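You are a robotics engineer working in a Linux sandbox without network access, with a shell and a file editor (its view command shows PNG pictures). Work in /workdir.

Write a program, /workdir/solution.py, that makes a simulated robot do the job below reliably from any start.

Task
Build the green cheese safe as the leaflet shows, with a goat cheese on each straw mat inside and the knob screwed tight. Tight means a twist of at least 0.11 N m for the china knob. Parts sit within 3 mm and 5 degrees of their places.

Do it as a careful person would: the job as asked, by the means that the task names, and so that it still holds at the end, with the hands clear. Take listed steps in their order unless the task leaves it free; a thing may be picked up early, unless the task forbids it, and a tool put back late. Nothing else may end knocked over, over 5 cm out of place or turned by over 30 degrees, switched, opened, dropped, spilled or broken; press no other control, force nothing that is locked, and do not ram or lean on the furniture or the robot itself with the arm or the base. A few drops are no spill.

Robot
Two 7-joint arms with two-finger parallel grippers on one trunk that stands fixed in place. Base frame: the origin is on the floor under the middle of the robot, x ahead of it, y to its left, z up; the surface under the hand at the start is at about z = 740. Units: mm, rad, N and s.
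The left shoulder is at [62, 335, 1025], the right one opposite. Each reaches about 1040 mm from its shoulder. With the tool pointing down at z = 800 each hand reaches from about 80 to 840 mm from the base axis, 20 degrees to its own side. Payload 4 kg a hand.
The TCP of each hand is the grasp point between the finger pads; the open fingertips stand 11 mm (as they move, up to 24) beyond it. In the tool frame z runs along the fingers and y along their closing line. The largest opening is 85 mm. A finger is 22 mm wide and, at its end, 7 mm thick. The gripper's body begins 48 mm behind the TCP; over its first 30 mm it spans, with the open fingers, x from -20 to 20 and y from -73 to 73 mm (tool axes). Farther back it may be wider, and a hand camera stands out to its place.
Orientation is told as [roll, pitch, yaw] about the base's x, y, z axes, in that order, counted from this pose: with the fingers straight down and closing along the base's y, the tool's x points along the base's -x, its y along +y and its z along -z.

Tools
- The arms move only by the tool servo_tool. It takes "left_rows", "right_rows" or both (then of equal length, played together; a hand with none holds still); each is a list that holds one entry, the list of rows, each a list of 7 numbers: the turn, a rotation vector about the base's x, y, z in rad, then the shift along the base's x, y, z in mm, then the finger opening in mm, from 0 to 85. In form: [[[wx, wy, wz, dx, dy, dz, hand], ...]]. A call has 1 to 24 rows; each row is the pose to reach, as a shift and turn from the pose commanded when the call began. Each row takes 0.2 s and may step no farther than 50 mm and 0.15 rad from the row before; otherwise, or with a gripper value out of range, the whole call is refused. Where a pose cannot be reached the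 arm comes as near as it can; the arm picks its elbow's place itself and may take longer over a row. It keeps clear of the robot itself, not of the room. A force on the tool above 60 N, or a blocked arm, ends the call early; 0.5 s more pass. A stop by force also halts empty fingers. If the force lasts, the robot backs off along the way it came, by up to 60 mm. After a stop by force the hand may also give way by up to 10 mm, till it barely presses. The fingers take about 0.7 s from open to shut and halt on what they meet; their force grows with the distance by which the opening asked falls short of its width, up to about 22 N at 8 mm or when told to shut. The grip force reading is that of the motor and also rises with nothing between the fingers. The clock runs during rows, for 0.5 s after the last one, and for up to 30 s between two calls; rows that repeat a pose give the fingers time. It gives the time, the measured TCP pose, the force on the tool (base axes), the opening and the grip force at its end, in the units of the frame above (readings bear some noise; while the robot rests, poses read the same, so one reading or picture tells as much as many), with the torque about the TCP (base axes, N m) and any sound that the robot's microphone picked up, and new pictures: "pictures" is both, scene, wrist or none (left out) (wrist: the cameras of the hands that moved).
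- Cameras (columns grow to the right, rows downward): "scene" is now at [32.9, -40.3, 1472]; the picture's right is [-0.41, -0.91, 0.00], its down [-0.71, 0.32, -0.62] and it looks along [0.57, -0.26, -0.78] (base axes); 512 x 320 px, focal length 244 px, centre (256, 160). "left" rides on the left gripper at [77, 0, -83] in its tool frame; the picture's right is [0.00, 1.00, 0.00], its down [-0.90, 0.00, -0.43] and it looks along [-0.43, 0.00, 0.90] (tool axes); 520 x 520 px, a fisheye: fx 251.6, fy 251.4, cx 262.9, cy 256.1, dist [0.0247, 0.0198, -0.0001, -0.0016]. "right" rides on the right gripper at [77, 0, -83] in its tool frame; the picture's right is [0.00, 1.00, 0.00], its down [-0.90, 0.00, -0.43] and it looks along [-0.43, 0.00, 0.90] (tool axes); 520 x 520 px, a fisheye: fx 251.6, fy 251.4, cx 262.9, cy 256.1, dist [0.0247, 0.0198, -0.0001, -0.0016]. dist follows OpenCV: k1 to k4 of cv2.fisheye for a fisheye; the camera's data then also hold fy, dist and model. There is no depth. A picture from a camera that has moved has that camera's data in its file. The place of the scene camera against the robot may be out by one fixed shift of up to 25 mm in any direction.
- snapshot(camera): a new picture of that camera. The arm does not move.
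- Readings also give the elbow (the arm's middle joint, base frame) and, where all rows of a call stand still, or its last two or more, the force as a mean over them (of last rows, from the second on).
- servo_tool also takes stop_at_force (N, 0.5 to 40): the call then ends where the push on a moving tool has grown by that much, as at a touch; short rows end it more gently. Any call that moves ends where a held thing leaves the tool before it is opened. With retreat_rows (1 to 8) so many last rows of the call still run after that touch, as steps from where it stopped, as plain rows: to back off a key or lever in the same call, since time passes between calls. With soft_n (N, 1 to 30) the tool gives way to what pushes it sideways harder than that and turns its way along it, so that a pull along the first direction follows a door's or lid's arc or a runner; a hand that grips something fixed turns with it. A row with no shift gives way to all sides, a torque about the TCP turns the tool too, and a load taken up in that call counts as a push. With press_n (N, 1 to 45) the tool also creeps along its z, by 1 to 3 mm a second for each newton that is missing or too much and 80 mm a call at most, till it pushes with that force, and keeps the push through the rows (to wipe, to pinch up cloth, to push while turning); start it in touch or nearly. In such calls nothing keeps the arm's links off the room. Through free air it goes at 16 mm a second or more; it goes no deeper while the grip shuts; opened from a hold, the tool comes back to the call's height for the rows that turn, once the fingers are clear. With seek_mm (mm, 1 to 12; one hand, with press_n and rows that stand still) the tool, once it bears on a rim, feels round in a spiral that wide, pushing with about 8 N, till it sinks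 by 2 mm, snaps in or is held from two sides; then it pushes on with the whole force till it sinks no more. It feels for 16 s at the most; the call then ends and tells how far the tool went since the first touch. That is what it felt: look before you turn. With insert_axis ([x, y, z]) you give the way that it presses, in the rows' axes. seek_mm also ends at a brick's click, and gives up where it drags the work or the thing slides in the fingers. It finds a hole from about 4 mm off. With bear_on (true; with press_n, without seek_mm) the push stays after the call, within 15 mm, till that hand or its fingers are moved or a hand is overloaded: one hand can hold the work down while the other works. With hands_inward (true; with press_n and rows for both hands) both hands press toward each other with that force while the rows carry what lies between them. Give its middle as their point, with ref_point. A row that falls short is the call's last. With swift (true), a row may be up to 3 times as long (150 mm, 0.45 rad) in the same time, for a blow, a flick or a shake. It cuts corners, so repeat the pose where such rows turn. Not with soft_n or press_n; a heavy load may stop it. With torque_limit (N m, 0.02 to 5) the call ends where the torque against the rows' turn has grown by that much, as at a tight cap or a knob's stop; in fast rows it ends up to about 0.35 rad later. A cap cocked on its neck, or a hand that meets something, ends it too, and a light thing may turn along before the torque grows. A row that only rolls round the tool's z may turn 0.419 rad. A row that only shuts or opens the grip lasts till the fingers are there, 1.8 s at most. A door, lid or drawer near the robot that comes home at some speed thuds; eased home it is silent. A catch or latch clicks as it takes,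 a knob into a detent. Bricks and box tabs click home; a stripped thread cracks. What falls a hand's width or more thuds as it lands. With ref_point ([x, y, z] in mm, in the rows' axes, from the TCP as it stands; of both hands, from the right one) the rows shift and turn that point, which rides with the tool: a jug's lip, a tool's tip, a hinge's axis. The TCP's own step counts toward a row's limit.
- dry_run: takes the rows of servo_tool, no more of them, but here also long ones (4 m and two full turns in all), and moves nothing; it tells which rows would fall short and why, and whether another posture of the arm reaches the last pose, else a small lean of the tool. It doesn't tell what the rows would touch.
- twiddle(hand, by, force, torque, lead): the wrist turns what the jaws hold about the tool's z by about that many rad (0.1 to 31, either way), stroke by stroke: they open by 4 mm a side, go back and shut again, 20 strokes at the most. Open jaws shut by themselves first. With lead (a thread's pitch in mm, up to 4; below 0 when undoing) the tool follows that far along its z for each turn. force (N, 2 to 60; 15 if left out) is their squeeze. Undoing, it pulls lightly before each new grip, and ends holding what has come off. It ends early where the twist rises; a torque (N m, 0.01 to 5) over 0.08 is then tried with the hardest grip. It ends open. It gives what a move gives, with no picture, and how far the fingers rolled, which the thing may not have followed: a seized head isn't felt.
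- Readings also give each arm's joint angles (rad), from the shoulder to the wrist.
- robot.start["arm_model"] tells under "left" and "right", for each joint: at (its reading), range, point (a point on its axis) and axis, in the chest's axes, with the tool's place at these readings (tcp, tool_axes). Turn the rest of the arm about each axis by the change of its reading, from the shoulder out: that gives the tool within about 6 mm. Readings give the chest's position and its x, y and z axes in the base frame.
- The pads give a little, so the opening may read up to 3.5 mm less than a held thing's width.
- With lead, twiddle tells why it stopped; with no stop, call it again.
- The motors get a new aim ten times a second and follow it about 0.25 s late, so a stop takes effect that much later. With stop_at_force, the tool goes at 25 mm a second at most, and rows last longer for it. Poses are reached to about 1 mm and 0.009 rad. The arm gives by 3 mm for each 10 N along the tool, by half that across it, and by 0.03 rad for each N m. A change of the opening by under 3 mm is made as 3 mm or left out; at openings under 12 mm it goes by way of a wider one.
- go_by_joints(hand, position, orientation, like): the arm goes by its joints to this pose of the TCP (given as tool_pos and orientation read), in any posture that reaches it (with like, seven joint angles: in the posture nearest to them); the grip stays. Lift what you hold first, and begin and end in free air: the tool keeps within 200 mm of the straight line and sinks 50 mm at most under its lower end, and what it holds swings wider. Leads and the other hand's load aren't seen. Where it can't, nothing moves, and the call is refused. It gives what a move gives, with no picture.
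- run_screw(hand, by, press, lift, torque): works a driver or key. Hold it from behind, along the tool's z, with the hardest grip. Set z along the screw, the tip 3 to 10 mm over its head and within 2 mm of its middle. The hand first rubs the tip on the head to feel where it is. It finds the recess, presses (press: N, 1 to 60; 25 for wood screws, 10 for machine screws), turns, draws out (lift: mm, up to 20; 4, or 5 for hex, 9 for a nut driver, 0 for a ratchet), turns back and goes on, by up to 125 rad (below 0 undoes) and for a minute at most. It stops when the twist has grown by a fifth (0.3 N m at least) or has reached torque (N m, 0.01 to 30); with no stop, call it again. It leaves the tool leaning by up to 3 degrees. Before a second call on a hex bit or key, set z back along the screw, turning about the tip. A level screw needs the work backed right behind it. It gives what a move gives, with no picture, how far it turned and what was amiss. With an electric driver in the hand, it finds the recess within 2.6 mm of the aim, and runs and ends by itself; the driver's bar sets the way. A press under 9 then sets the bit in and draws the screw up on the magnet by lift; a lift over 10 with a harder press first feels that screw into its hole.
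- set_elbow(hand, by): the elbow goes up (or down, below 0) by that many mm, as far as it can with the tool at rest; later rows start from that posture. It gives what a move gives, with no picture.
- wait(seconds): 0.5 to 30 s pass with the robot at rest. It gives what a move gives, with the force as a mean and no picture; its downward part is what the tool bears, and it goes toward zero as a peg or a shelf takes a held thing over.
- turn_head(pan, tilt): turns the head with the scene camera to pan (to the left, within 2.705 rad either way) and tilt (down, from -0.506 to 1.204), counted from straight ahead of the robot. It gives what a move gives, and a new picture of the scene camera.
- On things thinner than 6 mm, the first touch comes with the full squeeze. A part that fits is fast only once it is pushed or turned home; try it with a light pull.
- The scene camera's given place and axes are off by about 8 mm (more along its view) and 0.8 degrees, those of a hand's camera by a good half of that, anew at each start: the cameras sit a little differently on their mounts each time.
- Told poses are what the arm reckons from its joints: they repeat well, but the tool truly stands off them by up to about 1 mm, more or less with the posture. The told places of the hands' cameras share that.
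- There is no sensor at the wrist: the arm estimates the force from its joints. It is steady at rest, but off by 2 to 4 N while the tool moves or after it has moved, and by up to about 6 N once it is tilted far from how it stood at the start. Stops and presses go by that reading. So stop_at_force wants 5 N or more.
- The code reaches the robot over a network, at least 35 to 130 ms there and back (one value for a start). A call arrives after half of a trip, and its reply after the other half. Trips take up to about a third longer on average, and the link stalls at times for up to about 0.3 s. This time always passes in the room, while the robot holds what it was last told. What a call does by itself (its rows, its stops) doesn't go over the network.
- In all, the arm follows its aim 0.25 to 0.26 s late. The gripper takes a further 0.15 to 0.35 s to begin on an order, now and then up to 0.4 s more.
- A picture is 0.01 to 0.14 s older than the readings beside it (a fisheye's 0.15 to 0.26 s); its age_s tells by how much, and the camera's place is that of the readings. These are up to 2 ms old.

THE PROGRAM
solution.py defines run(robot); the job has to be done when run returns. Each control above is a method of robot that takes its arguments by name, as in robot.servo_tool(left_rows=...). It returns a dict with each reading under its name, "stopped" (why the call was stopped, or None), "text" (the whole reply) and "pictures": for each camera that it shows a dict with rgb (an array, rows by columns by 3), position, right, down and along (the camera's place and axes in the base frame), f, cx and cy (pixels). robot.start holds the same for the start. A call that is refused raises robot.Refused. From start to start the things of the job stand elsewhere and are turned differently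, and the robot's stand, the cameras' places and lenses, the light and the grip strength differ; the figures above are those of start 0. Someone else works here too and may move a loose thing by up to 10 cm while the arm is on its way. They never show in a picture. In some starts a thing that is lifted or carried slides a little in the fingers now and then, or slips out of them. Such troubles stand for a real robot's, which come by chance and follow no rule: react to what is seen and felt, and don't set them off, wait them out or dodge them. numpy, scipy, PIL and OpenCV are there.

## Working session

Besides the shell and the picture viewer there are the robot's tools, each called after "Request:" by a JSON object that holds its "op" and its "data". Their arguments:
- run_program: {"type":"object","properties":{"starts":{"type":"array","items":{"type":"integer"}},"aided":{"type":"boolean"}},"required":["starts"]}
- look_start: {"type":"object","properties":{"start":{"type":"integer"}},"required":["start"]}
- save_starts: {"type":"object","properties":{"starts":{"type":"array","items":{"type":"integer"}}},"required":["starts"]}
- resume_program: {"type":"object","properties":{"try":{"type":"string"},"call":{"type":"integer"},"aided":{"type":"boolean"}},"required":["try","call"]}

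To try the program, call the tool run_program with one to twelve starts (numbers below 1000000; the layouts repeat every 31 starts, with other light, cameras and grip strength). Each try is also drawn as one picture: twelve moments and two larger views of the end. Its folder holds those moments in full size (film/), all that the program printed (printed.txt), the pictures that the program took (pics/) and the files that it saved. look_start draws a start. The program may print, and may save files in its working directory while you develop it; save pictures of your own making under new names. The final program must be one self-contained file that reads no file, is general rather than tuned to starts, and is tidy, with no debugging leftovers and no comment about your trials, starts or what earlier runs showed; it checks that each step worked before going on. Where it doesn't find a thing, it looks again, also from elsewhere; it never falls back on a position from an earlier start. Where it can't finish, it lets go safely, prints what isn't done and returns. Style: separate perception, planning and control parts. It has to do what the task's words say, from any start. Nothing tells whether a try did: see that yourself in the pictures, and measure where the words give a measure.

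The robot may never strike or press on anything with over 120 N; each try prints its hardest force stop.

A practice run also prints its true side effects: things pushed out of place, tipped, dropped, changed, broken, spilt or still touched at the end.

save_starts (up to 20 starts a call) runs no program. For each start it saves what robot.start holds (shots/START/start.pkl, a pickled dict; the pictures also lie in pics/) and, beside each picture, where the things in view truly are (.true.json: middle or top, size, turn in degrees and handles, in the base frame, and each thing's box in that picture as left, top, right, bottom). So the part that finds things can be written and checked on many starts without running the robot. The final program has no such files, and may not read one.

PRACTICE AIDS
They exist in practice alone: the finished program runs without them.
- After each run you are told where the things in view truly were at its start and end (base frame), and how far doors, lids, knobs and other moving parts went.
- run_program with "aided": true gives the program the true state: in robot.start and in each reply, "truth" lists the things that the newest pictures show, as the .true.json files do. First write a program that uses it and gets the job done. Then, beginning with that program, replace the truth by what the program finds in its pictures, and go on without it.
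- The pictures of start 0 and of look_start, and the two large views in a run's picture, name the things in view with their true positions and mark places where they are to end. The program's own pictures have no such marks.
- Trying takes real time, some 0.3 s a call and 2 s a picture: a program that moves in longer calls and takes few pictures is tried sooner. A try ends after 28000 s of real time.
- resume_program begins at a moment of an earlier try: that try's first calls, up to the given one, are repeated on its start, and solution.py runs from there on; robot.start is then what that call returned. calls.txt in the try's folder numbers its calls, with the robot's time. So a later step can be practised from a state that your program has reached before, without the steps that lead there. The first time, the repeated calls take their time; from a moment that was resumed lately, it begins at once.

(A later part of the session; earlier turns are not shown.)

```bash
cd /workdir; cat src/e_plan.py
```

```text
# =====================================================================================
# Planning
# =====================================================================================

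# How each kind of part is handled. height: of the grip on it; opening: before and after the grip;
# width: between the fingers; mouth: its height over its place where it begins to go in; hover: where it waits
# before that; rise: the hand's height over the grip for a look; period: the least turn that leaves it the same;
# yaws, leans: the grips that are tried.
Hold = namedtuple("Hold", "height opening width mouth hover rise period yaws leans")
HOLDS = {
    "cheese": Hold(27, 61, 49.3, 0, 22, 45, np.pi / 12, degrees(0, 360, 15), degrees(-36, 37, 12)),
    "post": Hold(85, 38, 26, 14, 38, 62, 2 * np.pi, degrees(0, 360, 90), degrees(-21, 22, 7)),
    "panel": Hold(86, 20, 6, 100, 128, 50, np.pi, degrees(0, 360, 180), degrees(-15, 16, 5)),
    "roof": Hold(51, 54, 34, 14, 36, 45, QUARTER, degrees(0, 360, 15), degrees(-10, 11, 5)),
    "knob": Hold(32, 52, 32.6, 12, 30, 45, np.pi / 12, degrees(0, 360, 15), degrees(-30, 31, 10)),
}
Move = namedtuple("Move", "cost hand thing grip place")

SHOULDER = np.array([62.0, 335.0, 1025.0])
ARM_REACH, ARM_FOLDED, WRIST_BACK = 727.0, 260.0, 309.5
ROLL_LEAST, ROLL_MOST, ROLL_SEAM = -0.15, 5.7, -0.4
CRUISE_HEIGHT, HANDS_APART = 930.0, 150.0
CAMERA_PLACE = np.array([77.0, 0.0, -83.0])
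WIDE_OPEN, NEARLY_SHUT = 85.0, 14.0


class Arm:
    """What an arm can reach. Its roll is the tool's yaw, counted inward from the way in which the arm points."""

    def __init__(self, side):
        self.side, self.shoulder = side, SHOULDER * (1, side, 1)

    def wrist(self, tool):
        return tool[:3, 3] - WRIST_BACK * tool[:3, 2] - self.shoulder

    def heading(self, tool):
        """The tool's yaw, unwound as the wrist has it, and the roll."""
        x, y, _ = self.wrist(tool)
        bearing = np.arctan2(y, x)
        roll = (self.side * (heading_of(tool) - bearing) - ROLL_SEAM) % (2 * np.pi) + ROLL_SEAM
        return bearing + self.side * roll, roll

    def slack(self, tool):
        """By how much the pose lies within reach."""
        span, in_range = np.linalg.norm(self.wrist(tool)), ROLL_LEAST < self.heading(tool)[1] < ROLL_MOST
        return min(ARM_REACH - span, span - ARM_FOLDED) if in_range else -np.inf

    def ceiling(self, tool):
        """The greatest height to which the tool could be raised."""
        x, y, z = self.wrist(tool)
        return tool[2, 3] - z + np.sqrt(max(ARM_REACH ** 2 - x * x - y * y, 0))

    def clear_of(self, tool, other):
        """Whether the hand is well away from the other one, and on its own side of it."""
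        axis = np.outer(np.linspace(0, -WRIST_BACK, 6), UP)
        gaps = carry(tool, axis)[:, None] - carry(other, axis)
        return self.side * gaps[-1, -1, 1] > 0 and np.linalg.norm(gaps, axis=2).min() > HANDS_APART

    def gazing(self, eye, target):
        """The handiest tool pose from which the camera, at the eye, sees the target beside the fingers."""
        gaze, sight = unit(np.array([-0.33, -0.45 * self.side, 0.83])), unit(target - eye)
        aimed = spin(unit(np.cross(gaze, sight)) * np.arccos(gaze @ sight))
        tools = [frame(eye, spin(sight * turn) @ aimed) @ frame(-CAMERA_PLACE) for turn in degrees(0, 360, 5)]
        return min(tools, key=lambda tool: (self.heading(tool)[1] < ROLL_LEAST,
                                            abs(self.heading(tool)[1] - 0.6) + 3 * tool[2, 2]))

    def lookouts(self, site):
        """Tool poses from which the camera sees a site on the table from the side, a corner first; the best first."""
        target = site[:3, 3] + 125 * UP
        corner = np.clip(2.1 + wrap(self.side * yaw_of(site) + QUARTER / 2 - 2.1, QUARTER), 1.7, 2.5)
        for reach, aside in itertools.product((325, 365), (0, -0.25, 0.25, -0.5)):
            yield self.gazing(carry(flat(*target, self.side * (corner + aside)), (reach, 0, 200)), target)

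    def overhead(self, eye, target):
        """The handiest tool pose that points down, more or less, and shows the target from the eye; or None."""
        tools = []
        for yaw, lean in itertools.product(degrees(0, 360, 20), (-0.3, 0, 0.3, 0.6)):
            tool = frame(eye) @ tool_pose(0, 0, 0, yaw, lean) @ frame(-CAMERA_PLACE)
            x, y, z = carry(inverse(tool), target) - CAMERA_PLACE
            tools += [tool] * bool(self.slack(tool) > 10 and -0.6 < x / z < 0.3 and abs(y / z) < 0.6)
        return min(tools, key=lambda tool: abs(self.heading(tool)[1] - 0.6), default=None)


@functools.lru_cache(None)
def gripper_skin(*openings):
    """The gripper at these openings, with its camera and the wrist, in the tool frame."""
    blocks = [slab((-130, 42.5, 26), (-70, 42.5, 26)) + (67.5, 0, 0), lathe((-300, 48), (-140, 60), (-84, 60)),
              slab((-205, 40, 47), (-140, 40, 47)) + (42, 0, 0)]
    return np.vstack([skin(block, 11) for block in blocks]
                     + [skin(block, 6) for opening in openings for block in gripper_blocks(opening)])


def paced(poses, step, turn=0.14):
    """Even steps along a chain of poses, none longer than a step or a turn."""
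    places, turns = np.array(poses)[:, :3, 3], Rotation.from_matrix(np.array(poses)[:, :3, :3])
    lengths = np.maximum(np.linalg.norm(np.diff(places, axis=0), axis=1) / step,
                         (turns[1:] * turns[:-1].inv()).magnitude() / turn)
    along = np.r_[0, np.cumsum(lengths + 1e-6)]
    stops = np.linspace(0, along[-1], int(np.ceil(along[-1])) + 1)[1:]
    places = np.column_stack([np.interp(stops, along, values) for values in places.T])
    return [frame(*pair) for pair in zip(places, Slerp(along, turns)(stops).as_matrix())]


def sweep(arm, start, end, bow, haste):
    """A close chain of poses from start to end, bowed aside, and turning early (haste under 1) or late."""
    first, last = arm.heading(start)[0], arm.heading(end)[0]
    count = 2 + int(max((distance(start, end) + 2 * np.linalg.norm(bow)) / 12, abs(last - first) / 0.1))
    shares = np.linspace(0, 1, count)
    turning = np.clip(shares / haste, 0, 1) if haste < 1 else np.clip(1 - (1 - shares) * haste, 0, 1)
    leans = Slerp([0, 1], Rotation.from_matrix([spin(-first * UP) @ start[:3, :3], spin(-last * UP) @ end[:3, :3]]))
    turns = Rotation.from_rotvec(np.outer(first + (last - first) * turning, UP)) * leans(turning)
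    places = (np.outer(1 - shares, start[:3, 3]) + np.outer(shares, end[:3, 3])
              + np.outer(4 * shares * (1 - shares), (*bow, 0)))
    return [frame(*pair) for pair in zip(places, turns.as_matrix())]


def overpass(arm, chain, bodies, relief, margin, cruise):
    """The chain at heights at which each body clears the relief by its gap, or None where that is out of reach."""
    heights, ceilings = np.array([(pose[2, 3], arm.ceiling(pose)) for pose in chain]).T
    ceilings += max(0.0, min(heights[0] + 6 - ceilings[0], 20))
    needs = heights + [max(relief.depth(carry(pose, body), margin) + gap for body, gap in bodies) for pose in chain]
    needs = np.max([needs, np.r_[needs[1:], 0], np.r_[0, needs[:-1]]], axis=0)
    if (needs > ceilings).any() or not all(np.isfinite(arm.slack(pose)) for pose in chain[len(chain) // 4:]):
        return None
    wanted = np.maximum(needs, np.r_[heights[0], np.full(len(chain) - 2, cruise), heights[-1]])
    wanted = np.minimum(np.maximum.accumulate(wanted), np.maximum.accumulate(wanted[::-1])[::-1])
    steps = np.arange(len(chain))
    wanted = np.max(wanted - 12 * np.abs(steps - steps[:, None]), axis=1)
    return [raised(pose, by) for pose, by in zip(chain, np.minimum(wanted, ceilings) - heights)]


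def route(arm, start, end, gripper, load, relief):
    """Three legs of poses from start to end: straight up, over all that is in the way, straight down; or None.

    A load is given room to slide down in the fingers, as far as the arm's reach allows.
    """
    bows = [np.zeros(2)] + [way[:2] for reach in (50, 110) for way in ring(reach, 0, 8)]
    for (margin, gap), bow, haste in itertools.product(((14, 32), (8, 22), (8, 8), (4, 5)), bows, (1, 0.5, 2)):
        bodies, cruise = ([(gripper, margin)], CRUISE_HEIGHT) if load is None else ([(gripper, margin), (load, gap)], 0)
        chain = overpass(arm, sweep(arm, start, end, bow, haste), bodies, relief, margin, cruise)
        if chain:
            return [[start, chain[0]], chain, [chain[-1], end]]
    return None


def crowding(relief, points):
    """The cost of having these points near to other bodies, or None if they would touch."""
    return next((cost for margin, cost in ((12, 0), (6, 1.5), (2, 5)) if relief.depth(points, margin) < -2), None)


def stances(arm, name, pose, relief, lift, upright=False):
    """The grips, as (yaw, lean), by which the arm can hold a part at a pose and lift it; each with cost and yaw."""
    hold, found = HOLDS[name], {}
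    body = gripper_skin(hold.opening, hold.width)
    for yaw, lean in itertools.product(hold.yaws, [0.0] if upright else hold.leans):
        tool = pose @ tool_pose(0, 0, hold.height, yaw, lean)
        slack = arm.slack(raised(tool, lift))
        nearness = crowding(relief, carry(tool, body)) if slack > 0 else None
        if nearness is not None:
            heading, roll = arm.heading(tool)
            found[yaw, lean] = (nearness + 0.3 * abs(roll - 0.8) + 14 * abs(lean) + 0.1 * max(0, 20 - slack), heading)
    return found


class Planner:
    """Chooses hands, grips and ways. `can_follow(hand, legs)` asks the robot whether a way is within reach."""

    def __init__(self, room, hands, can_follow):
        self.room, self.hands, self.can_follow, self.failed = room, hands, can_follow, []

    def distrust(self, tool):
        """The cost of a grip for being like those that have failed."""
        return 6.0 * sum(np.linalg.norm((tool - other)[:3, 3]) < 20 and np.linalg.norm(turn_between(tool, other)) < 0.3
                         for other in self.failed)

    def relief(self, *left_out):
        return Relief(self.room.around(*left_out, *self.hands))

    def way(self, hand, end, opening):
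        """The legs by which a hand gets from where it is to a pose, with what it holds."""
        load = carry(hand.thing.place, part_skin(hand.thing.name)) if hand.thing else None
        return route(hand.arm, hand.pose, end, gripper_skin(hand.aim, opening), load, self.relief())

    def choices(self, thing, place, upright):
        """The best move of each hand and lean that takes the thing to the place, as far as its two ends go."""
        hold, relief, best = HOLDS[thing.name], self.relief(thing), {}
        for hand in self.hands:
            picks = stances(hand.arm, thing.name, thing.pose, relief, hold.rise, upright)
            lift = max(hold.rise, hold.hover)
            drops = stances(hand.arm, thing.name, place, relief, lift, upright) if picks else {}
            now = hand.arm.heading(hand.pose)[0]
            doubts = {pick: self.distrust(thing.pose @ tool_pose(0, 0, hold.height, *pick)) for pick in picks}
            for ((yaw, lean), (first, turn)), ((last_yaw, last_lean), (last, last_turn)) in itertools.product(
                    picks.items(), drops.items()):
                if lean == last_lean and abs(wrap(last_yaw - yaw, hold.period)) < 1e-3:
                    cost = first + last + doubts[yaw, lean] + 0.4 * abs(turn - now) + 0.8 * abs(last_turn - turn)
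                    key = (hand, lean, round(last_turn))
                    if key not in best or cost < best[key].cost:
                        best[key] = Move(cost, hand, thing, tool_pose(0, 0, hold.height, yaw, lean),
                                         place @ turned(last_yaw - yaw))
        return list(best.values())

    def carrying(self, move):
        """The legs of a move from the grip to the part's place, or None."""
        hold, thing = HOLDS[move.thing.name], move.thing
        load = carry(inverse(move.grip), part_skin(thing.name))
        start, end = thing.pose @ move.grip, move.place @ move.grip
        legs = route(move.hand.arm, start, raised(end, hold.hover), gripper_skin(hold.width), load, self.relief(thing))
        return legs and legs + [[raised(end, hold.hover), end]]

    def move(self, things, place, upright=False):
        """The cheapest move that takes one of the things to the place, or None."""
        moves = [move for thing in things for move in self.choices(thing, place, upright)]
        for move in sorted(moves, key=lambda move: move.cost)[:20]:
            hold, grip = HOLDS[move.thing.name], move.thing.pose @ move.grip
            above = raised(grip, hold.rise)
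            carrying = self.carrying(move)
            fetching = carrying and self.way(move.hand, above, hold.opening)
            if fetching and self.can_follow(move.hand, fetching + [[above, grip]] + carrying):
                return move
        return None

    def free_spots(self, thing, near):
        """Places on the table, among the things on it, where the thing could be set down; the nearest first."""
        relief = self.relief(thing)
        corners = self.room.around(*self.hands).corners
        (_, right, _), (back, left, _) = corners.min(axis=0), corners.max(axis=0)
        spots = [flat(x, y, TABLE) for x in np.arange(self.room.front + 30, min(back, 750), 25)
                 for y in np.arange(right + 50, left - 30, 25)]
        spots = [spot for spot in spots if relief.depth(carry(spot, part_skin(thing.name)), 24) <= 0]
        return sorted(spots, key=lambda spot: distance(spot, near))

    def relay(self, thing, place, upright=False):
        """A move to a spot on the table from which a new grip, of either hand, takes the thing to the place."""
        before = thing.bearer, thing.place
        for spot in self.free_spots(thing, place)[:80]:
            thing.put(spot)
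            onward = [move for move in self.choices(thing, place, upright) if move.cost < 9]
            onward = any(self.carrying(move) for move in sorted(onward, key=lambda move: move.cost)[:3])
            thing.bearer, thing.place = before
            move = onward and self.move([thing], spot)
            if move:
                return move
        return None

    def placing(self, hand, place):
        """The best of the turns of a place that are the same for the held part, or None if none is in reach."""
        thing, relief, options = hand.thing, self.relief(), []
        hold, now = HOLDS[thing.name], hand.arm.heading(hand.pose)[0]
        for turn in np.arange(0, 2 * np.pi - 1e-3, hold.period):
            tool = place @ turned(turn) @ inverse(thing.place)
            points = carry(tool, gripper_skin(hold.opening, hold.width))
            if hand.arm.slack(raised(tool, hold.hover)) > -4 and relief.depth(points, 2) < 0:
                nearness = sum(relief.depth(points, margin) > -2 for margin in (6, 12))
                options.append((2 * nearness + abs(hand.arm.heading(tool)[0] - now), turn))
        return next((place @ turned(turn) for _, turn in sorted(options) if self.way(
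            hand, raised(place @ turned(turn), hold.hover) @ inverse(thing.place), hand.aim)), None)

    def shortfall(self, floor):
        """By how much the farthest place of a post or panel lies out of reach for an upright grip."""
        arm = min(self.hands, key=lambda hand: np.linalg.norm(hand.arm.wrist(self.room.holder.pose))).arm
        tools = [floor @ place @ tool_pose(0, 0, HOLDS[name].height + max(HOLDS[name].hover, HOLDS[name].rise))
                 for name, places in (("post", POST_PLACES), ("panel", PANEL_PLACES)) for place in places]
        return max(0.0, max(np.linalg.norm(arm.wrist(tool)) for tool in tools) - ARM_REACH + 10)

    def pull(self):
        """The shift along one of its sides that brings the floor best within reach, without meeting anything."""
        floor, relief = self.room.floor.pose, self.relief(self.room.floor)
        options = [(self.shortfall(floor), np.zeros(3))]
        for side in range(4):
            for length in range(10, 140, 5):
                shift = length * (floor @ turned(side * QUARTER))[:3, 0]
                points = carry(shifted(floor, shift), part_skin("floor"))
                if relief.depth(points, 6) > 0.5 or points[:, 0].min() < self.room.front - 25:
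                    break
                options.append((self.shortfall(shifted(floor, shift)) + 0.1 * length, shift))
        return min(options, key=lambda option: option[0])[1]
```

```bash
cd /workdir; cat src/e_rescue.py src/g_job.py
```

```text
# Grips for parts that lie anyhow: places (x, z) on the part with the greatest and least lean there, in degrees;
# how far the fingertips go beyond that place; and by how much the jaws may stand askew to the part as they shut.
Clasps = namedtuple("Clasps", "places depths skews")
CLASPS = {
    "cheese": Clasps([(0, 16, 0, 90)], (12, 7), [0]),
    "post": Clasps([(0, z, 0, 90) for z in (82, 66, 50)], (18, 10, 3.5), (0, -13, 13)),
    "panel": Clasps([(x, 86, 0, 55 if x <= 0 else 20) for x in (0, -22, 22, -44, 44)]
                    + [(-46, z, 55, 90) for z in (70, 52, 29)], (15, 4, -3), (0, -15, 15, -30, 30, -42, 42, -52, 52)),
    "roof": Clasps([(0, 38, 0, 30)], (7,), [0]),
    "knob": Clasps([(0, 23, 0, 90)], (16, 7), [0]),
}
Clasp = namedtuple("Clasp", "cost grip tool opening lift")
Rescue = namedtuple("Rescue", "cost hand pose clasp bearer place")
Drag = namedtuple("Drag", "cost hand tool shift")
STEEPEST, RUN_UP = np.radians(62), 45.0


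def backed(tool, by):
    return tool @ frame((0, 0, -by))


def parting(name, place):
    """The opening that lets a part go at a place. A slanting panel has to slide off the lower finger."""
    return WIDE_OPEN if name == "panel" and tilt_of(place) > 0.1 else HOLDS[name].opening


@functools.lru_cache(None)
def clasps(name):
    """For each grip: the tool's pose on the part as the fingers shut, their opening before, and the lift after.

    A panel that lies too flat for the jaws is taken askew by a free edge; it swings into them as it is lifted.
    """
    hold, options, points, found = HOLDS[name], CLASPS[name], part_skin(name, 3), []
    tip = finger_length(hold.width)
    for (rank, (x, z, least, most)), depth, lean, skew in itertools.product(
            enumerate(options.places), options.depths, (0, 15, 30, 45, 55, 90), np.radians(options.skews)):
        if least <= lean <= most and not (skew and depth > 4):
            for side in {-1, 1} if x or lean else {1}:
                grip = backed(tool_pose(side * x, 0, z, 0, side * np.radians(lean)), tip - depth)
                tool, width = backed(backed(grip, 8 - tip) @ frame(turn=spin((skew, 0, 0))), tip - 8), hold.width
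                if skew:
                    local = carry(inverse(tool), points)
                    within = local[(np.abs(local[:, 0]) < 12) & (local[:, 2] < tip + 1), 1]
                    tool, width = tool @ frame((0, (within.min() + within.max()) / 2, 0)), np.ptp(within)
                cost = 0.25 * rank + 0.08 * (options.depths[0] - depth) + 4 * np.radians(lean) ** 2 + 7 * skew ** 2
                found += [Clasp(cost, turned(yaw) @ grip, turned(yaw) @ tool, 2 * round(width / 2) + 9.0,
                                25 + 125 * abs(np.sin(skew))) for yaw in hold.yaws if width < 60]
    return found


class Rescuer:
    """Plans how a fallen part gets to one of some sites, which are on a stand or on the table."""

    def __init__(self, planner, thing, sites, stand=None):
        self.planner, self.thing, self.stand, self.hold = planner, thing, stand, HOLDS[thing.name]
        self.relief, self.watches, self.drops = planner.relief(thing), {}, {}
        yaws = degrees(0, 360, 90) if thing.name == "roof" else self.hold.yaws
        self.places = [site @ turned(yaw) for site in sites for yaw in yaws]

    @classmethod
    def homeward(cls, planner, thing):
        """For a rescue into the part's stand or, if it has none, upright on the table."""
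        room, stand = planner.room, thing.stand
        if stand:
            return cls(planner, thing, [stand.pose @ slot for slot in room.free_slots(stand) if stand.known], stand)
        origins = [place for bearer, place in thing.seats[:1] if not bearer
                   and planner.relief(thing).depth(carry(place, part_skin(thing.name)), 8) <= 0]
        return cls(planner, thing, origins + planner.free_spots(thing, thing.pose)[:40:5])

    def halfway(self):
        """A rescuer that lays the part on its side at a site from which this one can take it on.

        A panel goes on the empty holder, where its edges stay free; it is set down by one end.
        """
        thing, holder, sites = self.thing, self.planner.room.holder, []
        lying = frame(thing.shape.corners[:, 1].max() * UP, spin((QUARTER, 0, 0))) @ frame(-thing.shape.middle)
        if thing.name == "panel":
            end = frame(thing.shape.corners.min(axis=0))
            spots = [holder.pose @ flat(0, y, HOLDER_HEIGHT, QUARTER) for y in (0, -40, 40, -75, 75) if holder.known]
            yaws, slant = (0, np.pi), end @ turned(0.58) @ inverse(end)
        else:
            spots, yaws, slant = self.planner.free_spots(thing, thing.pose)[:60:2], degrees(0, 360, 45), np.eye(4)
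        for spot, yaw in itertools.product(spots, yaws):
            site = spot @ turned(yaw) @ lying
            if len(sites) < 6 and self.relief.depth(carry(site, part_skin(thing.name)), 10) < 1:
                sites += [site @ slant] * (len(self.rescues(site, 4)) == 4)
        return Rescuer(self.planner, thing, sites)

    def picks(self, pose):
        """The ways of taking the part from a pose, as (cost, hand, its frame for that, clasp); the cheapest first."""
        covered = Relief(self.planner.room.around(self.thing, *self.planner.hands) + self.thing.shape.at(pose))
        found = []
        for there, clasp in itertools.product([pose @ each for each in likenesses(self.thing.name)],
                                              clasps(self.thing.name)):
            tool = there @ clasp.tool
            slope, body = np.pi - tilt_of(tool), gripper_skin(clasp.opening, self.hold.width)
            if slope < STEEPEST and self.relief.depth(carry(tool, body), 2) < -2:
                costs = [crowding(relief, carry(backed(tool, by), body))
                         for relief, by in ((self.relief, 0), (self.relief, RUN_UP / 2), (covered, RUN_UP))]
                for hand in self.planner.hands if None not in costs else ():
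                    slack = min(map(hand.arm.slack, (tool, backed(tool, RUN_UP), raised(tool, clasp.lift + 20))))
                    cost = (clasp.cost + max(costs) + 4 * slope ** 2 + 0.3 * abs(hand.arm.heading(tool)[1] - 0.8)
                            + 0.03 * max(0, 60 - slack) + self.planner.distrust(tool))
                    found += [(cost, hand, there, clasp)] * bool(slack > 0)
        return sorted(found, key=lambda pick: pick[0])

    def watched(self, hand, place, tool):
        """Whether the other hand could look on while this one sets the part into its stand."""
        other, = (each.arm for each in self.planner.hands if each is not hand)
        key = (hand, *place[:2, 3].round())
        if key not in self.watches:
            self.watches[key] = [pose for pose in other.lookouts(levelled(place, TABLE)) if other.slack(pose) > 0]
        return any(other.clear_of(pose, tool) for pose in self.watches[key][:6])

    def places_for(self, hand, grip):
        """Where the hand could set the part down with this grip, as (cost, yaw of the tool, place)."""
        key = (hand, grip.tobytes())
        if key not in self.drops:
            self.drops[key] = []
            for place in self.places:
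                tool, body = place @ grip, gripper_skin(parting(self.thing.name, place), self.hold.width)
                over = raised(tool, max(self.hold.hover, self.hold.rise))
                feasible = np.pi - tilt_of(tool) < STEEPEST and hand.arm.slack(over) > 0
                cost = crowding(self.relief, carry(tool, body)) if feasible else None
                if cost is not None and (not self.stand or self.watched(hand, place, over)):
                    heading, roll = hand.arm.heading(tool)
                    self.drops[key].append((cost + 0.3 * abs(roll - 0.8) + distance(place, self.thing.pose) / 200,
                                            heading, place))
        return self.drops[key]

    def rescues(self, pose, count):
        """Picks from a pose, each with its best place; the cheapest first."""
        found, stand = [], self.stand
        for cost, hand, there, clasp in self.picks(pose):
            first = hand.arm.heading(there @ clasp.tool)[0]
            drops = [(more + 0.5 * abs(last - first), place) for more, last, place in self.places_for(hand, clasp.grip)]
            if drops:
                more, place = min(drops, key=lambda drop: drop[0])
                found.append(Rescue(cost + more, hand, there, clasp, stand, inverse(stand.pose) @ place if stand else place))
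                if len(found) == count:
                    break
        return sorted(found, key=lambda rescue: rescue.cost)

    def plan(self):
        """The cheapest rescue that the robot can follow, or None."""
        for rescue in self.rescues(self.thing.pose, 60)[:30]:
            hand, clasp = rescue.hand, rescue.clasp
            tool = rescue.pose @ clasp.tool
            start, lifted = backed(tool, RUN_UP), raised(tool, clasp.lift)
            end = (rescue.bearer.pose @ rescue.place if rescue.bearer else rescue.place) @ clasp.grip
            carrying = route(hand.arm, lifted, raised(end, self.hold.hover), gripper_skin(self.hold.width),
                             carry(inverse(clasp.grip), part_skin(self.thing.name)), self.relief)
            fetching = carrying and self.planner.way(hand, start, clasp.opening)
            if fetching and self.planner.can_follow(hand, fetching + [[start, tool], [tool, lifted]] + carrying
                                                    + [[raised(end, self.hold.hover), end]]):
                return rescue
        return None

    def borne(self, point, rim):
        """Whether a point on the underside of the part would lie on something, so far from that thing's rim."""
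        return self.relief.depth(point[None], -rim) > -6

    def shifts(self, top):
        """The shifts by which the part, with this face on top, can be slid without meeting anything or tipping."""
        points = carry(self.thing.pose, part_skin(self.thing.name))
        under = top.mean(axis=0) - self.hold.width * UP
        for way in ring(1, 0, 16):
            for shift in np.outer(np.arange(8, 130, 8), way):
                if self.relief.depth(points + shift, -4) > 3:
                    break
                if self.borne(under + shift, 12):
                    yield shift

    def presses(self, top, shift):
        """The drags by which fingertips on this face make the shift; the cheapest first."""
        found, body = [], gripper_skin(NEARLY_SHUT)
        for spot in top:
            if all(self.borne(spot + share * shift - self.hold.width * UP, 12) for share in (0, 0.5, 1)):
                for yaw, lean in itertools.product(degrees(0, 360, 30), (0, 0.25, -0.25)):
                    tool = backed(tool_pose(*spot + 11 * abs(lean) * UP, yaw, lean), finger_length(NEARLY_SHUT))
                    costs = [crowding(self.relief, carry(tool, body) + share * shift) for share in (0, 0.5, 1)]
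                    found += [Drag(max(costs) + 8 * abs(lean) + np.linalg.norm(spot - top.mean(axis=0)) / 30
                                   + 0.3 * abs(hand.arm.heading(tool)[1] - 0.8) + self.planner.distrust(tool),
                                   hand, tool, shift)
                              for hand in self.planner.hands if None not in costs
                              and min(hand.arm.slack(shifted(tool, by + RUN_UP * UP)) for by in (0, shift)) > 0]
        return sorted(found, key=lambda drag: drag.cost)

    def drag(self):
        """How to slide a part that lies flat to where it can be picked up; or None."""
        pose, shape = self.thing.pose, self.thing.shape
        side = np.abs(pose[2, :2]).argmax()
        if abs(pose[2, side]) < 0.97 or shape.corners[:, side].max() > self.hold.width:
            return None
        spans = np.maximum(np.ptp(shape.corners, axis=0) / 2 - 22, 0)
        top = np.unique(list(itertools.product((-1, 0, 1), repeat=3)) * spans + 0.0, axis=0) + shape.middle
        top = carry(pose, top) + self.hold.width / 2 * UP
        shifts = sorted(self.shifts(top), key=np.linalg.norm)
        ends = [(rescue.cost + np.linalg.norm(shift) / 40, shift) for shift in shifts[::1 + len(shifts) // 60]
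                for rescue in self.rescues(shifted(pose, shift), 8)[3:4]]
        for _, shift in sorted(ends, key=lambda end: end[0])[:8]:
            for drag in self.presses(top, shift)[:4]:
                start = raised(drag.tool, RUN_UP)
                fetching = self.planner.way(drag.hand, start, NEARLY_SHUT)
                if fetching and self.planner.can_follow(
                        drag.hand, fetching + [[start, drag.tool], [drag.tool, shifted(drag.tool, shift)]]):
                    return drag
        return None
# =====================================================================================
# The job
# =====================================================================================

SPARE_TRIES = 10
FAR_OUT = 30.0


class Job:
    """The leaflet's steps, in their order."""

    def __init__(self, robot):
        self.worker = Worker(robot)
        self.room, self.planner, self.hands = self.worker.room, self.worker.planner, self.worker.hands
        self.troubles, self.pulls = (Hitch, robot.Refused), 0
        room = self.room
        self.steps = [("lay the cheeses on the mats", room.cheeses, room.floor, MAT_PLACES),
                      ("stand the posts in the floor", room.posts, room.floor, POST_PLACES),
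                      ("slide the panels between the posts", room.panels, room.floor, PANEL_PLACES),
                      ("set the roof on the posts", [room.roof], room.floor, [ROOF_PLACE]),
                      ("screw the knob tight", [room.knob], room.roof, [KNOB_PLACE])]

    def attempt(self, action, *arguments):
        """Tells whether an action went through."""
        try:
            action(*arguments)
        except self.troubles as trouble:
            print(f"Hitch: {trouble}")
            return False
        return True

    def build(self):
        if any(self.attempt(self.worker.get_ready) for _ in range(3)):
            while self.steps and self.fill(*self.steps[0][1:]):
                self.steps.pop(0)

    def fill(self, parts, bearer, places):
        """Sets a part into each place, looking round anew after a hitch; tells whether all are in."""
        sure = True
        for _ in range(len(parts) + SPARE_TRIES):
            free = [place for place in places
                    if not any(part.built and distance(part.place, place) < 5 for part in parts)]
            if not free:
                break
            sure = ((sure or self.attempt(self.worker.survey))
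                    and self.attempt(self.add, [part for part in parts if part.known and not part.built], bearer, free))
        return all(part.built for part in parts)

    def add(self, parts, bearer, free):
        """Brings one part to the farthest free place, or sees to one that is on the bearer but not yet right."""
        worker = self.worker
        worker.limber_up()
        for thing in self.room.things:
            if thing.upset:
                return worker.recover(thing)
        if not parts or not bearer.known:
            raise Hitch(f"a part for the {bearer.name}, or the {bearer.name} itself, was not found")
        arm = min(self.hands, key=lambda hand: np.linalg.norm(hand.arm.wrist(parts[0].pose))).arm
        free = sorted(free, key=lambda place: -np.linalg.norm(arm.wrist(bearer.pose @ place)))
        astray = [part for part in parts if part.bearer is bearer]
        if astray and not any(hand.thing for hand in self.hands):
            parts, free = astray[:1], sorted(free, key=lambda place: distance(place, astray[0].place))
            if self.inspect(parts[0], free[0]):
                return
        elif self.too_far(parts[0]):
            handles = [post for post in self.room.posts if post.built]
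            if handles:
                self.pulls += 1
                return worker.draw_near(min(handles, key=lambda post: np.linalg.norm(arm.wrist(post.pose))))
            free.reverse()
        hand, place = self.fetch(parts, bearer, free[0])
        part = hand.thing
        if part.name == "cheese":
            worker.lay(hand, bearer, place)
        else:
            worker.insert(hand, bearer, place)
            if part is self.room.knob:
                part.built = worker.screw(hand)
                return
            worker.let_go(hand, bearer, place)
        worker.check(hand, part)
        part.built = in_place(part.place, place)
        note("built", part.built, (inverse(place) @ part.place)[:3, 3], part)  #DEV

    def too_far(self, part):
        """Whether the floor should be drawn nearer before this part goes in."""
        return (part.name in ("post", "panel") and self.pulls < 2 and not any(hand.thing for hand in self.hands)
                and self.room.holder.known and self.planner.shortfall(self.room.floor.pose) > FAR_OUT
                and np.linalg.norm(self.planner.pull()) > 15)

    def inspect(self, part, place):
        """Looks closely at a part on its bearer, and screws on with a knob; tells whether the part may stay."""
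        worker, knob = self.worker, part is self.room.knob
        move = self.planner.move([part], part.bearer.pose @ place, upright=knob)
        if not move:
            raise Hitch(f"no hand gets at the {part.name} on the {part.bearer.name}")
        worker.approach(move.hand, part, move.grip)
        if knob:
            worker.reach_round(move.hand, part, move.hand.pose, part.pose @ move.grip)
            part.built = worker.screw(move.hand)
        else:
            part.built = in_place(part.place, place)
        return knob or part.built

    def fetch(self, parts, bearer, place):
        """Gets a part into a hand that can set it in; gives that hand, and the place as turned for its grip."""
        worker, planner = self.worker, self.planner
        upright = parts[0] is self.room.knob
        for hand in self.hands:
            if hand.thing:
                goal = planner.placing(hand, bearer.pose @ place)
                if goal is None:
                    worker.put_back(hand)
                    raise Hitch("a part could not be set in as it was held")
                return hand, inverse(bearer.pose) @ goal
        move = planner.move(parts, bearer.pose @ place, upright)
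        if not move and parts[0].name in ("cheese", "roof", "knob"):
            relay = planner.relay(parts[0], bearer.pose @ place, upright)
            note("relay", relay and relay.place[:3, 3])  #DEV
            if relay:
                worker.take(relay.hand, relay.thing, relay.grip)
                worker.lay(relay.hand, None, relay.place)
                worker.check(relay.hand, relay.thing)
                move = planner.move(parts, bearer.pose @ place, upright)
        if not move:
            raise Hitch(f"no grip takes a {parts[0].name} to its place")
        note("move", move.thing.name, move.hand.name, move.cost, np.degrees(np.pi - tilt_of(move.grip)), move.place[:3, 3])  #DEV
        place = inverse(bearer.pose) @ move.place
        worker.take(move.hand, move.thing, move.grip)
        return move.hand, place

    def wind_up(self):
        """Returns what a hand still holds, and takes the hands clear."""
        for hand in self.hands:
            any(not hand.thing or self.attempt(self.worker.put_back, hand) for _ in range(2))
        for hand in self.hands:
            self.attempt(self.worker.stand_by, [hand])


def run(robot):
    job = Job(robot)
    job.build()
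    job.wind_up()
    if job.steps:
        print("Not done: " + "; ".join(step[0] for step in job.steps) + ".")
    else:
        print("The cheese safe is built and its knob is tight.")
```

```bash
cd /workdir; sed -n 1,290p src/f_ctrl.py
```

```text
# =====================================================================================
# Control
# =====================================================================================

CALL_ROWS = 22
EMPTY_STEP, LOADED_STEP, SLOW_STEP, CREEP_STEP = 45.0, 28.0, 5.0, 1.2
USUAL_JOINTS = [-0.5, 0.44, -0.74, 1.54, 0.3, 1.28, 2.71]


class Hitch(Exception):
    """A step did not go as planned; it may be tried again after a new look."""


class Hand(Body):
    """A gripper with its camera. `aim` is the opening last asked of it, `thing` what it holds,
    `watched` the site on which its camera is trained."""

    def __init__(self, name, side):
        super().__init__(name)
        self.arm, self.mount = Arm(side), np.zeros(6)
        self.aim, self.thing, self.watched = WIDE_OPEN, None, None
        self.opening = self.squeeze = self.joints = None

    def read(self, reply):
        turn = Rotation.from_euler("xyz", reply[f"{self.name}_orientation"]).as_matrix()
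        self.place = frame(reply[f"{self.name}_tool_pos"], turn @ TOOL_DOWN)
        self.opening, self.squeeze = reply[f"{self.name}_gripper_width"], reply[f"{self.name}_finger_force"]
        self.joints = reply[f"{self.name}_joint angles"]

    @property
    def wound(self):
        """Whether the arm's shoulder or wrist stands the other way round, so that it may run into a joint's end."""
        swing, lift, roll, *_, wrist = self.joints
        return lift < 0 or wrist + self.arm.heading(self.pose)[1] < 0 or max(abs(swing), abs(roll)) > 2.7

    def station(self, x, y, z, yaw=0.0, lean=0.0):
        """A pose given for the left hand, mirrored for the right one."""
        return tool_pose(x, self.arm.side * y, z, self.arm.side * yaw, lean)

    def rows(self, poses):
        rows, last = [], np.zeros(3)
        for pose in poses:
            turn = turn_between(self.pose, pose)
            if turn @ last < -1:
                turn *= 1 - 2 * np.pi / np.linalg.norm(turn)
            rows.append([*map(float, turn), *map(float, pose[:3, 3] - self.pose[:3, 3]), float(self.aim)])
            last = turn
        return [rows]


class Rig:
    """The robot's two hands, moved by poses."""

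    def __init__(self, robot):
        self.robot, self.hands = robot, [Hand("left", 1), Hand("right", -1)]
        self.take(robot.start)

    def take(self, reply):
        self.reply = reply
        for hand in self.hands:
            hand.read(reply)
        return reply

    def view(self, hand):
        """What the hand's camera showed at the end of the last call."""
        blocks = [carry(each.pose, block) for each in self.hands for block in gripper_blocks(each.opening)]
        return View(self.reply["pictures"][hand.name], blocks, hand.mount)

    def look(self, hands):
        self.follow({hand: [] for hand in hands}, look=True)
        return [self.view(hand) for hand in hands]

    def can_follow(self, hand, legs):
        poses = [pose for leg in legs for pose in paced(leg, 200, 0.9)][:24]
        try:
            reply = self.robot.dry_run(**{f"{hand.name}_rows": hand.rows(poses)})
        except self.robot.Refused as refusal:
            note("dry refused", refusal)  #DEV
            return True
        note("dry", hand.name, len(poses), reply["text"][:300] if reply.get(f"{hand.name} hand would fall short") else "ok")  #DEV
        return not reply.get(f"{hand.name} hand would fall short")

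    def play(self, paths, look=False, roughly=False, **options):
        """Runs each hand through its poses, or roughly so; tells whether they got to the end unstopped."""
        count = max(map(len, paths.values())) + 2 * look
        paths = {hand: path + (path[-1:] or [hand.pose]) * (count - len(path)) for hand, path in paths.items()}
        for first in range(0, count, CALL_ROWS):
            rows = {f"{hand.name}_rows": hand.rows(path[first:first + CALL_ROWS]) for hand, path in paths.items()}
            pictures = {"pictures": "wrist"} if look and first + CALL_ROWS >= count else {}
            reply = self.take(self.robot.servo_tool(**rows, **pictures, **options))
            self.notice_loss()
            if "out of reach" in reply["text"] and not roughly:
                note("short", reply["text"][-400:])  #DEV
                raise Hitch("a pose was out of reach")
            if reply["stopped"]:
                note("stopped", reply["stopped"][:75])  #DEV
                return False
        return True

    def notice_loss(self):
        """Opens a hand from which the part is gone, lest it catch hold of something else."""
        for hand in self.hands:
            thing = hand.thing
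            if thing and ("left the tool" in (self.reply["stopped"] or "")
                          or hand.opening < HOLDS[thing.name].width - 4):
                hand.thing = None
                thing.lose()
                self.fingers(hand, HOLDS[thing.name].opening)
                raise Hitch(f"the {thing.name} slipped out of the hand")

    def follow(self, paths, look=False, roughly=False):
        if not self.play(paths, look, roughly):
            raise Hitch(self.reply["stopped"])

    def straight(self, hand, pose, step=LOADED_STEP, look=False):
        self.follow({hand: paced([hand.pose, pose], step)}, look)

    def feel(self, hand, poses, force, step=SLOW_STEP):
        """Moves slowly through the poses till the hand meets a force; tells whether it went all the way."""
        path = [pose for leg in zip([hand.pose] + poses, poses) for pose in paced(leg, step, 0.03)]
        return self.play({hand: path}, stop_at_force=force)

    def seek(self, hand):
        """Feels round for the hole on whose rim the held part stands."""
        self.play({hand: [hand.pose] * 3}, press_n=11, seek_mm=4, insert_axis=[0, 0, -1])

    def fingers(self, hand, *openings):
        rows = [[0.0] * 6 + [float(opening)] for opening in openings]
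        hand.aim = openings[-1]
        self.take(self.robot.servo_tool(**{f"{hand.name}_rows": [rows]}))

    def unwind(self, hand, pose):
        """Takes an arm by its joints into its usual posture at a pose."""
        angles = Rotation.from_matrix(pose[:3, :3] @ TOOL_DOWN).as_euler("xyz")
        self.take(self.robot.go_by_joints(hand=hand.name, position=pose[:3, 3].tolist(),
                                          orientation=angles.tolist(), like=USUAL_JOINTS))
        note("unwound", hand.name, hand.joints, self.reply["stopped"])  #DEV


# Stations (x, y, z, yaw, lean) from which the hands' cameras see the table, and at which an idle hand waits.
OVERVIEW = [(500, 330, 1010, 0.15, 0), (580, 300, 985, 0.15, 0.3), (540, 125, 990, 0, 0)]
TURNED_VIEWS = [(520, 200, 960, 1.6, 0), (490, 170, 960, 2.9, 0)]
FURTHER_VIEWS = [(600, 440, 985, 0.3, 0.35), (430, 200, 1010, 0, 0), (600, 130, 985, 0, 0.2)]
WAITING = (420, 440, 1040, 0.4, 0)
CHEESE_SQUEEZE = (1.0, 5.5)
SEATED, IN_PLACE, KNOB_ON_STUD = 3.0, 2.2, 10.0
INSERT_LOOKS, FOUND = 12, 0.64
KNOB_TORQUE, KNOB_PITCH = 0.16, 1.0


def in_place(pose, place):
    return distance(pose, place) < IN_PLACE and abs(pose[2, 3] - place[2, 3]) < IN_PLACE


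class Worker:
    """The skills: looking, taking, setting in, drawing the floor near, screwing."""

    def __init__(self, robot):
        self.rig, self.room = Rig(robot), Room()
        self.hands = self.rig.hands
        self.planner = Planner(self.room, self.hands, self.can_follow)

    def other(self, hand):
        return self.hands[1 - self.hands.index(hand)]

    def way(self, hand, pose, opening=None):
        legs = self.planner.way(hand, pose, opening or hand.aim)
        if not legs:
            raise Hitch(f"the {hand.name} hand has no free way")
        return legs

    def travel(self, ways, opening=None, look=False, roughly=False):
        """Takes hands along their ways."""
        paths = {}
        for hand, legs in ways.items():
            paths[hand] = [pose for leg in legs for pose in paced(leg, LOADED_STEP if hand.thing else EMPTY_STEP)]
            hand.aim, hand.watched = opening or hand.aim, None
        self.rig.follow(paths, look, roughly)

    def stand_by(self, hands):
        """Sends hands to where they wait; an empty one is brought into its usual posture there."""
        ways = {hand: self.way(hand, hand.station(*WAITING)) for hand in hands
                if np.linalg.norm((hand.pose - hand.station(*WAITING))[:3, 3]) > 30}
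        if ways:
            self.travel(ways, roughly=True)
        for hand in hands:
            if hand.wound and not hand.thing:
                self.rig.unwind(hand, hand.station(*WAITING))

    def limber_up(self):
        """Brings empty hands that are not watching into their usual postures."""
        self.stand_by([hand for hand in self.hands if hand.wound and not hand.thing and hand.watched is None])

    def make_room(self, hand, legs):
        """Sends the other hand aside, unless it is watching and clear of this way."""
        other = self.other(hand)
        if other.watched is None or not all(hand.arm.clear_of(pose, other.pose) for leg in legs for pose in leg):
            self.stand_by([other])

    def can_follow(self, hand, legs):
        self.make_room(hand, legs)
        return self.rig.can_follow(hand, legs)

    def go(self, hand, pose, opening=None, look=False):
        legs = self.way(hand, pose, opening)
        self.make_room(hand, legs)
        self.travel({hand: legs}, opening, look)

    def watch(self, hand, site):
        """Brings the other hand to where it sees a site from the side."""
        watcher = self.other(hand)
        if watcher.watched is None or distance(watcher.watched, site) > 25:
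            for pose in watcher.arm.lookouts(site):
                legs = watcher.arm.clear_of(pose, hand.pose) and self.planner.way(watcher, pose, NEARLY_SHUT)
                if legs and self.rig.can_follow(watcher, legs):
                    self.travel({watcher: legs}, NEARLY_SHUT)
                    watcher.watched = site
                    return
            raise Hitch(f"the {watcher.name} hand finds no place from which to watch")

    def tour(self, stations):
        """The views of the empty hands from these stations."""
        self.stand_by([hand for hand in self.hands if hand.thing or hand.wound])
        hands, views = [hand for hand in self.hands if not hand.thing], []
        for station in stations:
            ways = {hand: self.way(hand, hand.station(*station), WIDE_OPEN) for hand in hands}
            self.travel(ways, WIDE_OPEN, look=True, roughly=True)
            views += [self.rig.view(hand) for hand in hands]
        return views

    def circle(self, spot):
        """Views from all round a spot on the table, as far as the empty hands reach."""
        target, views = np.r_[spot[:2, 3], TABLE + 20], {}
        for hand in [hand for hand in self.hands if not hand.thing]:
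            for sixth in hand.arm.side * np.arange(6) % 6:
                tool = hand.arm.overhead(carry(flat(*target, sixth * np.pi / 3), (140, 0, 290)), target)
                legs = sixth not in views and tool is not None and self.planner.way(hand, tool, WIDE_OPEN)
                if legs and self.can_follow(hand, legs):
                    self.travel({hand: legs}, WIDE_OPEN, look=True)
                    views[sixth] = self.rig.view(hand)
        return list(views.values())

    def hunt(self, thing, overview):
        """Looks closely for a part where the overview hints at it, and where it was last seen."""
        last = flat(570, 0, TABLE) if thing.last_seen is None else thing.last_seen
        for spreads, convincing in (((70, 160), FOUND), ((160, 300), 0), ((30, 70), 1)):
            hint = self.room.hunt(thing, overview, last, spreads)
            spot = frame(carry(hint.pose, thing.shape.middle)) if hint.quality > convincing else last
            views = self.circle(spot)
            fit = self.room.hunt(thing, views if len(views) > 3 else views + overview, spot, (40, 90), [hint.pose])
            if fit.quality > FOUND and distance(fit.pose, spot) < 150:
                return self.room.found(thing, fit.pose)

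    def survey(self, views=None):
        """Finds all things anew, looking from elsewhere too for those that don't show."""
        views, room = views or self.tour(OVERVIEW), self.room
        for thing in room.things:
            if thing.upset and not thing.bearer:
                thing.lose()
        if any(thing.last_seen is None for thing in room.update(views)):
            further = self.tour(FURTHER_VIEWS)
            if room.update(further + views):
                room.update(further + self.tour(OVERVIEW))
        for thing in room.things:
            if thing.name in HOLDS and thing.place is None:
                self.hunt(thing, views)
        note("survey", [thing.name for thing in room.things if not thing.known], self.room)  #DEV

    def get_ready(self):
        """Measures the cameras' mounts on the roof and the floor, and finds the things."""
        for stations in (OVERVIEW, OVERVIEW[::-1], FURTHER_VIEWS):
            views = self.tour(stations + TURNED_VIEWS)
            self.room.first_views += views
            plates = self.room.find_plates(views)
            if all([calibrate([view for view in views if view.mount is hand.mount], plates) for hand in self.hands]):
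                break
        self.survey(views)

    def look_at(self, thing, view):
        """The thing's pose as the view has it."""
        seen = self.room.sight(thing, view)
        if seen is None:
            raise Hitch(f"the {thing.root.name} is not where it was")
        return seen

    def locate(self, thing, views):
        """Measures where a thing is, in the first of these near views that shows it."""
        for view in views:
            seen = self.look_at(thing.bearer or thing, view)
            if not thing.bearer or self.room.settle(thing, view, seen):
```

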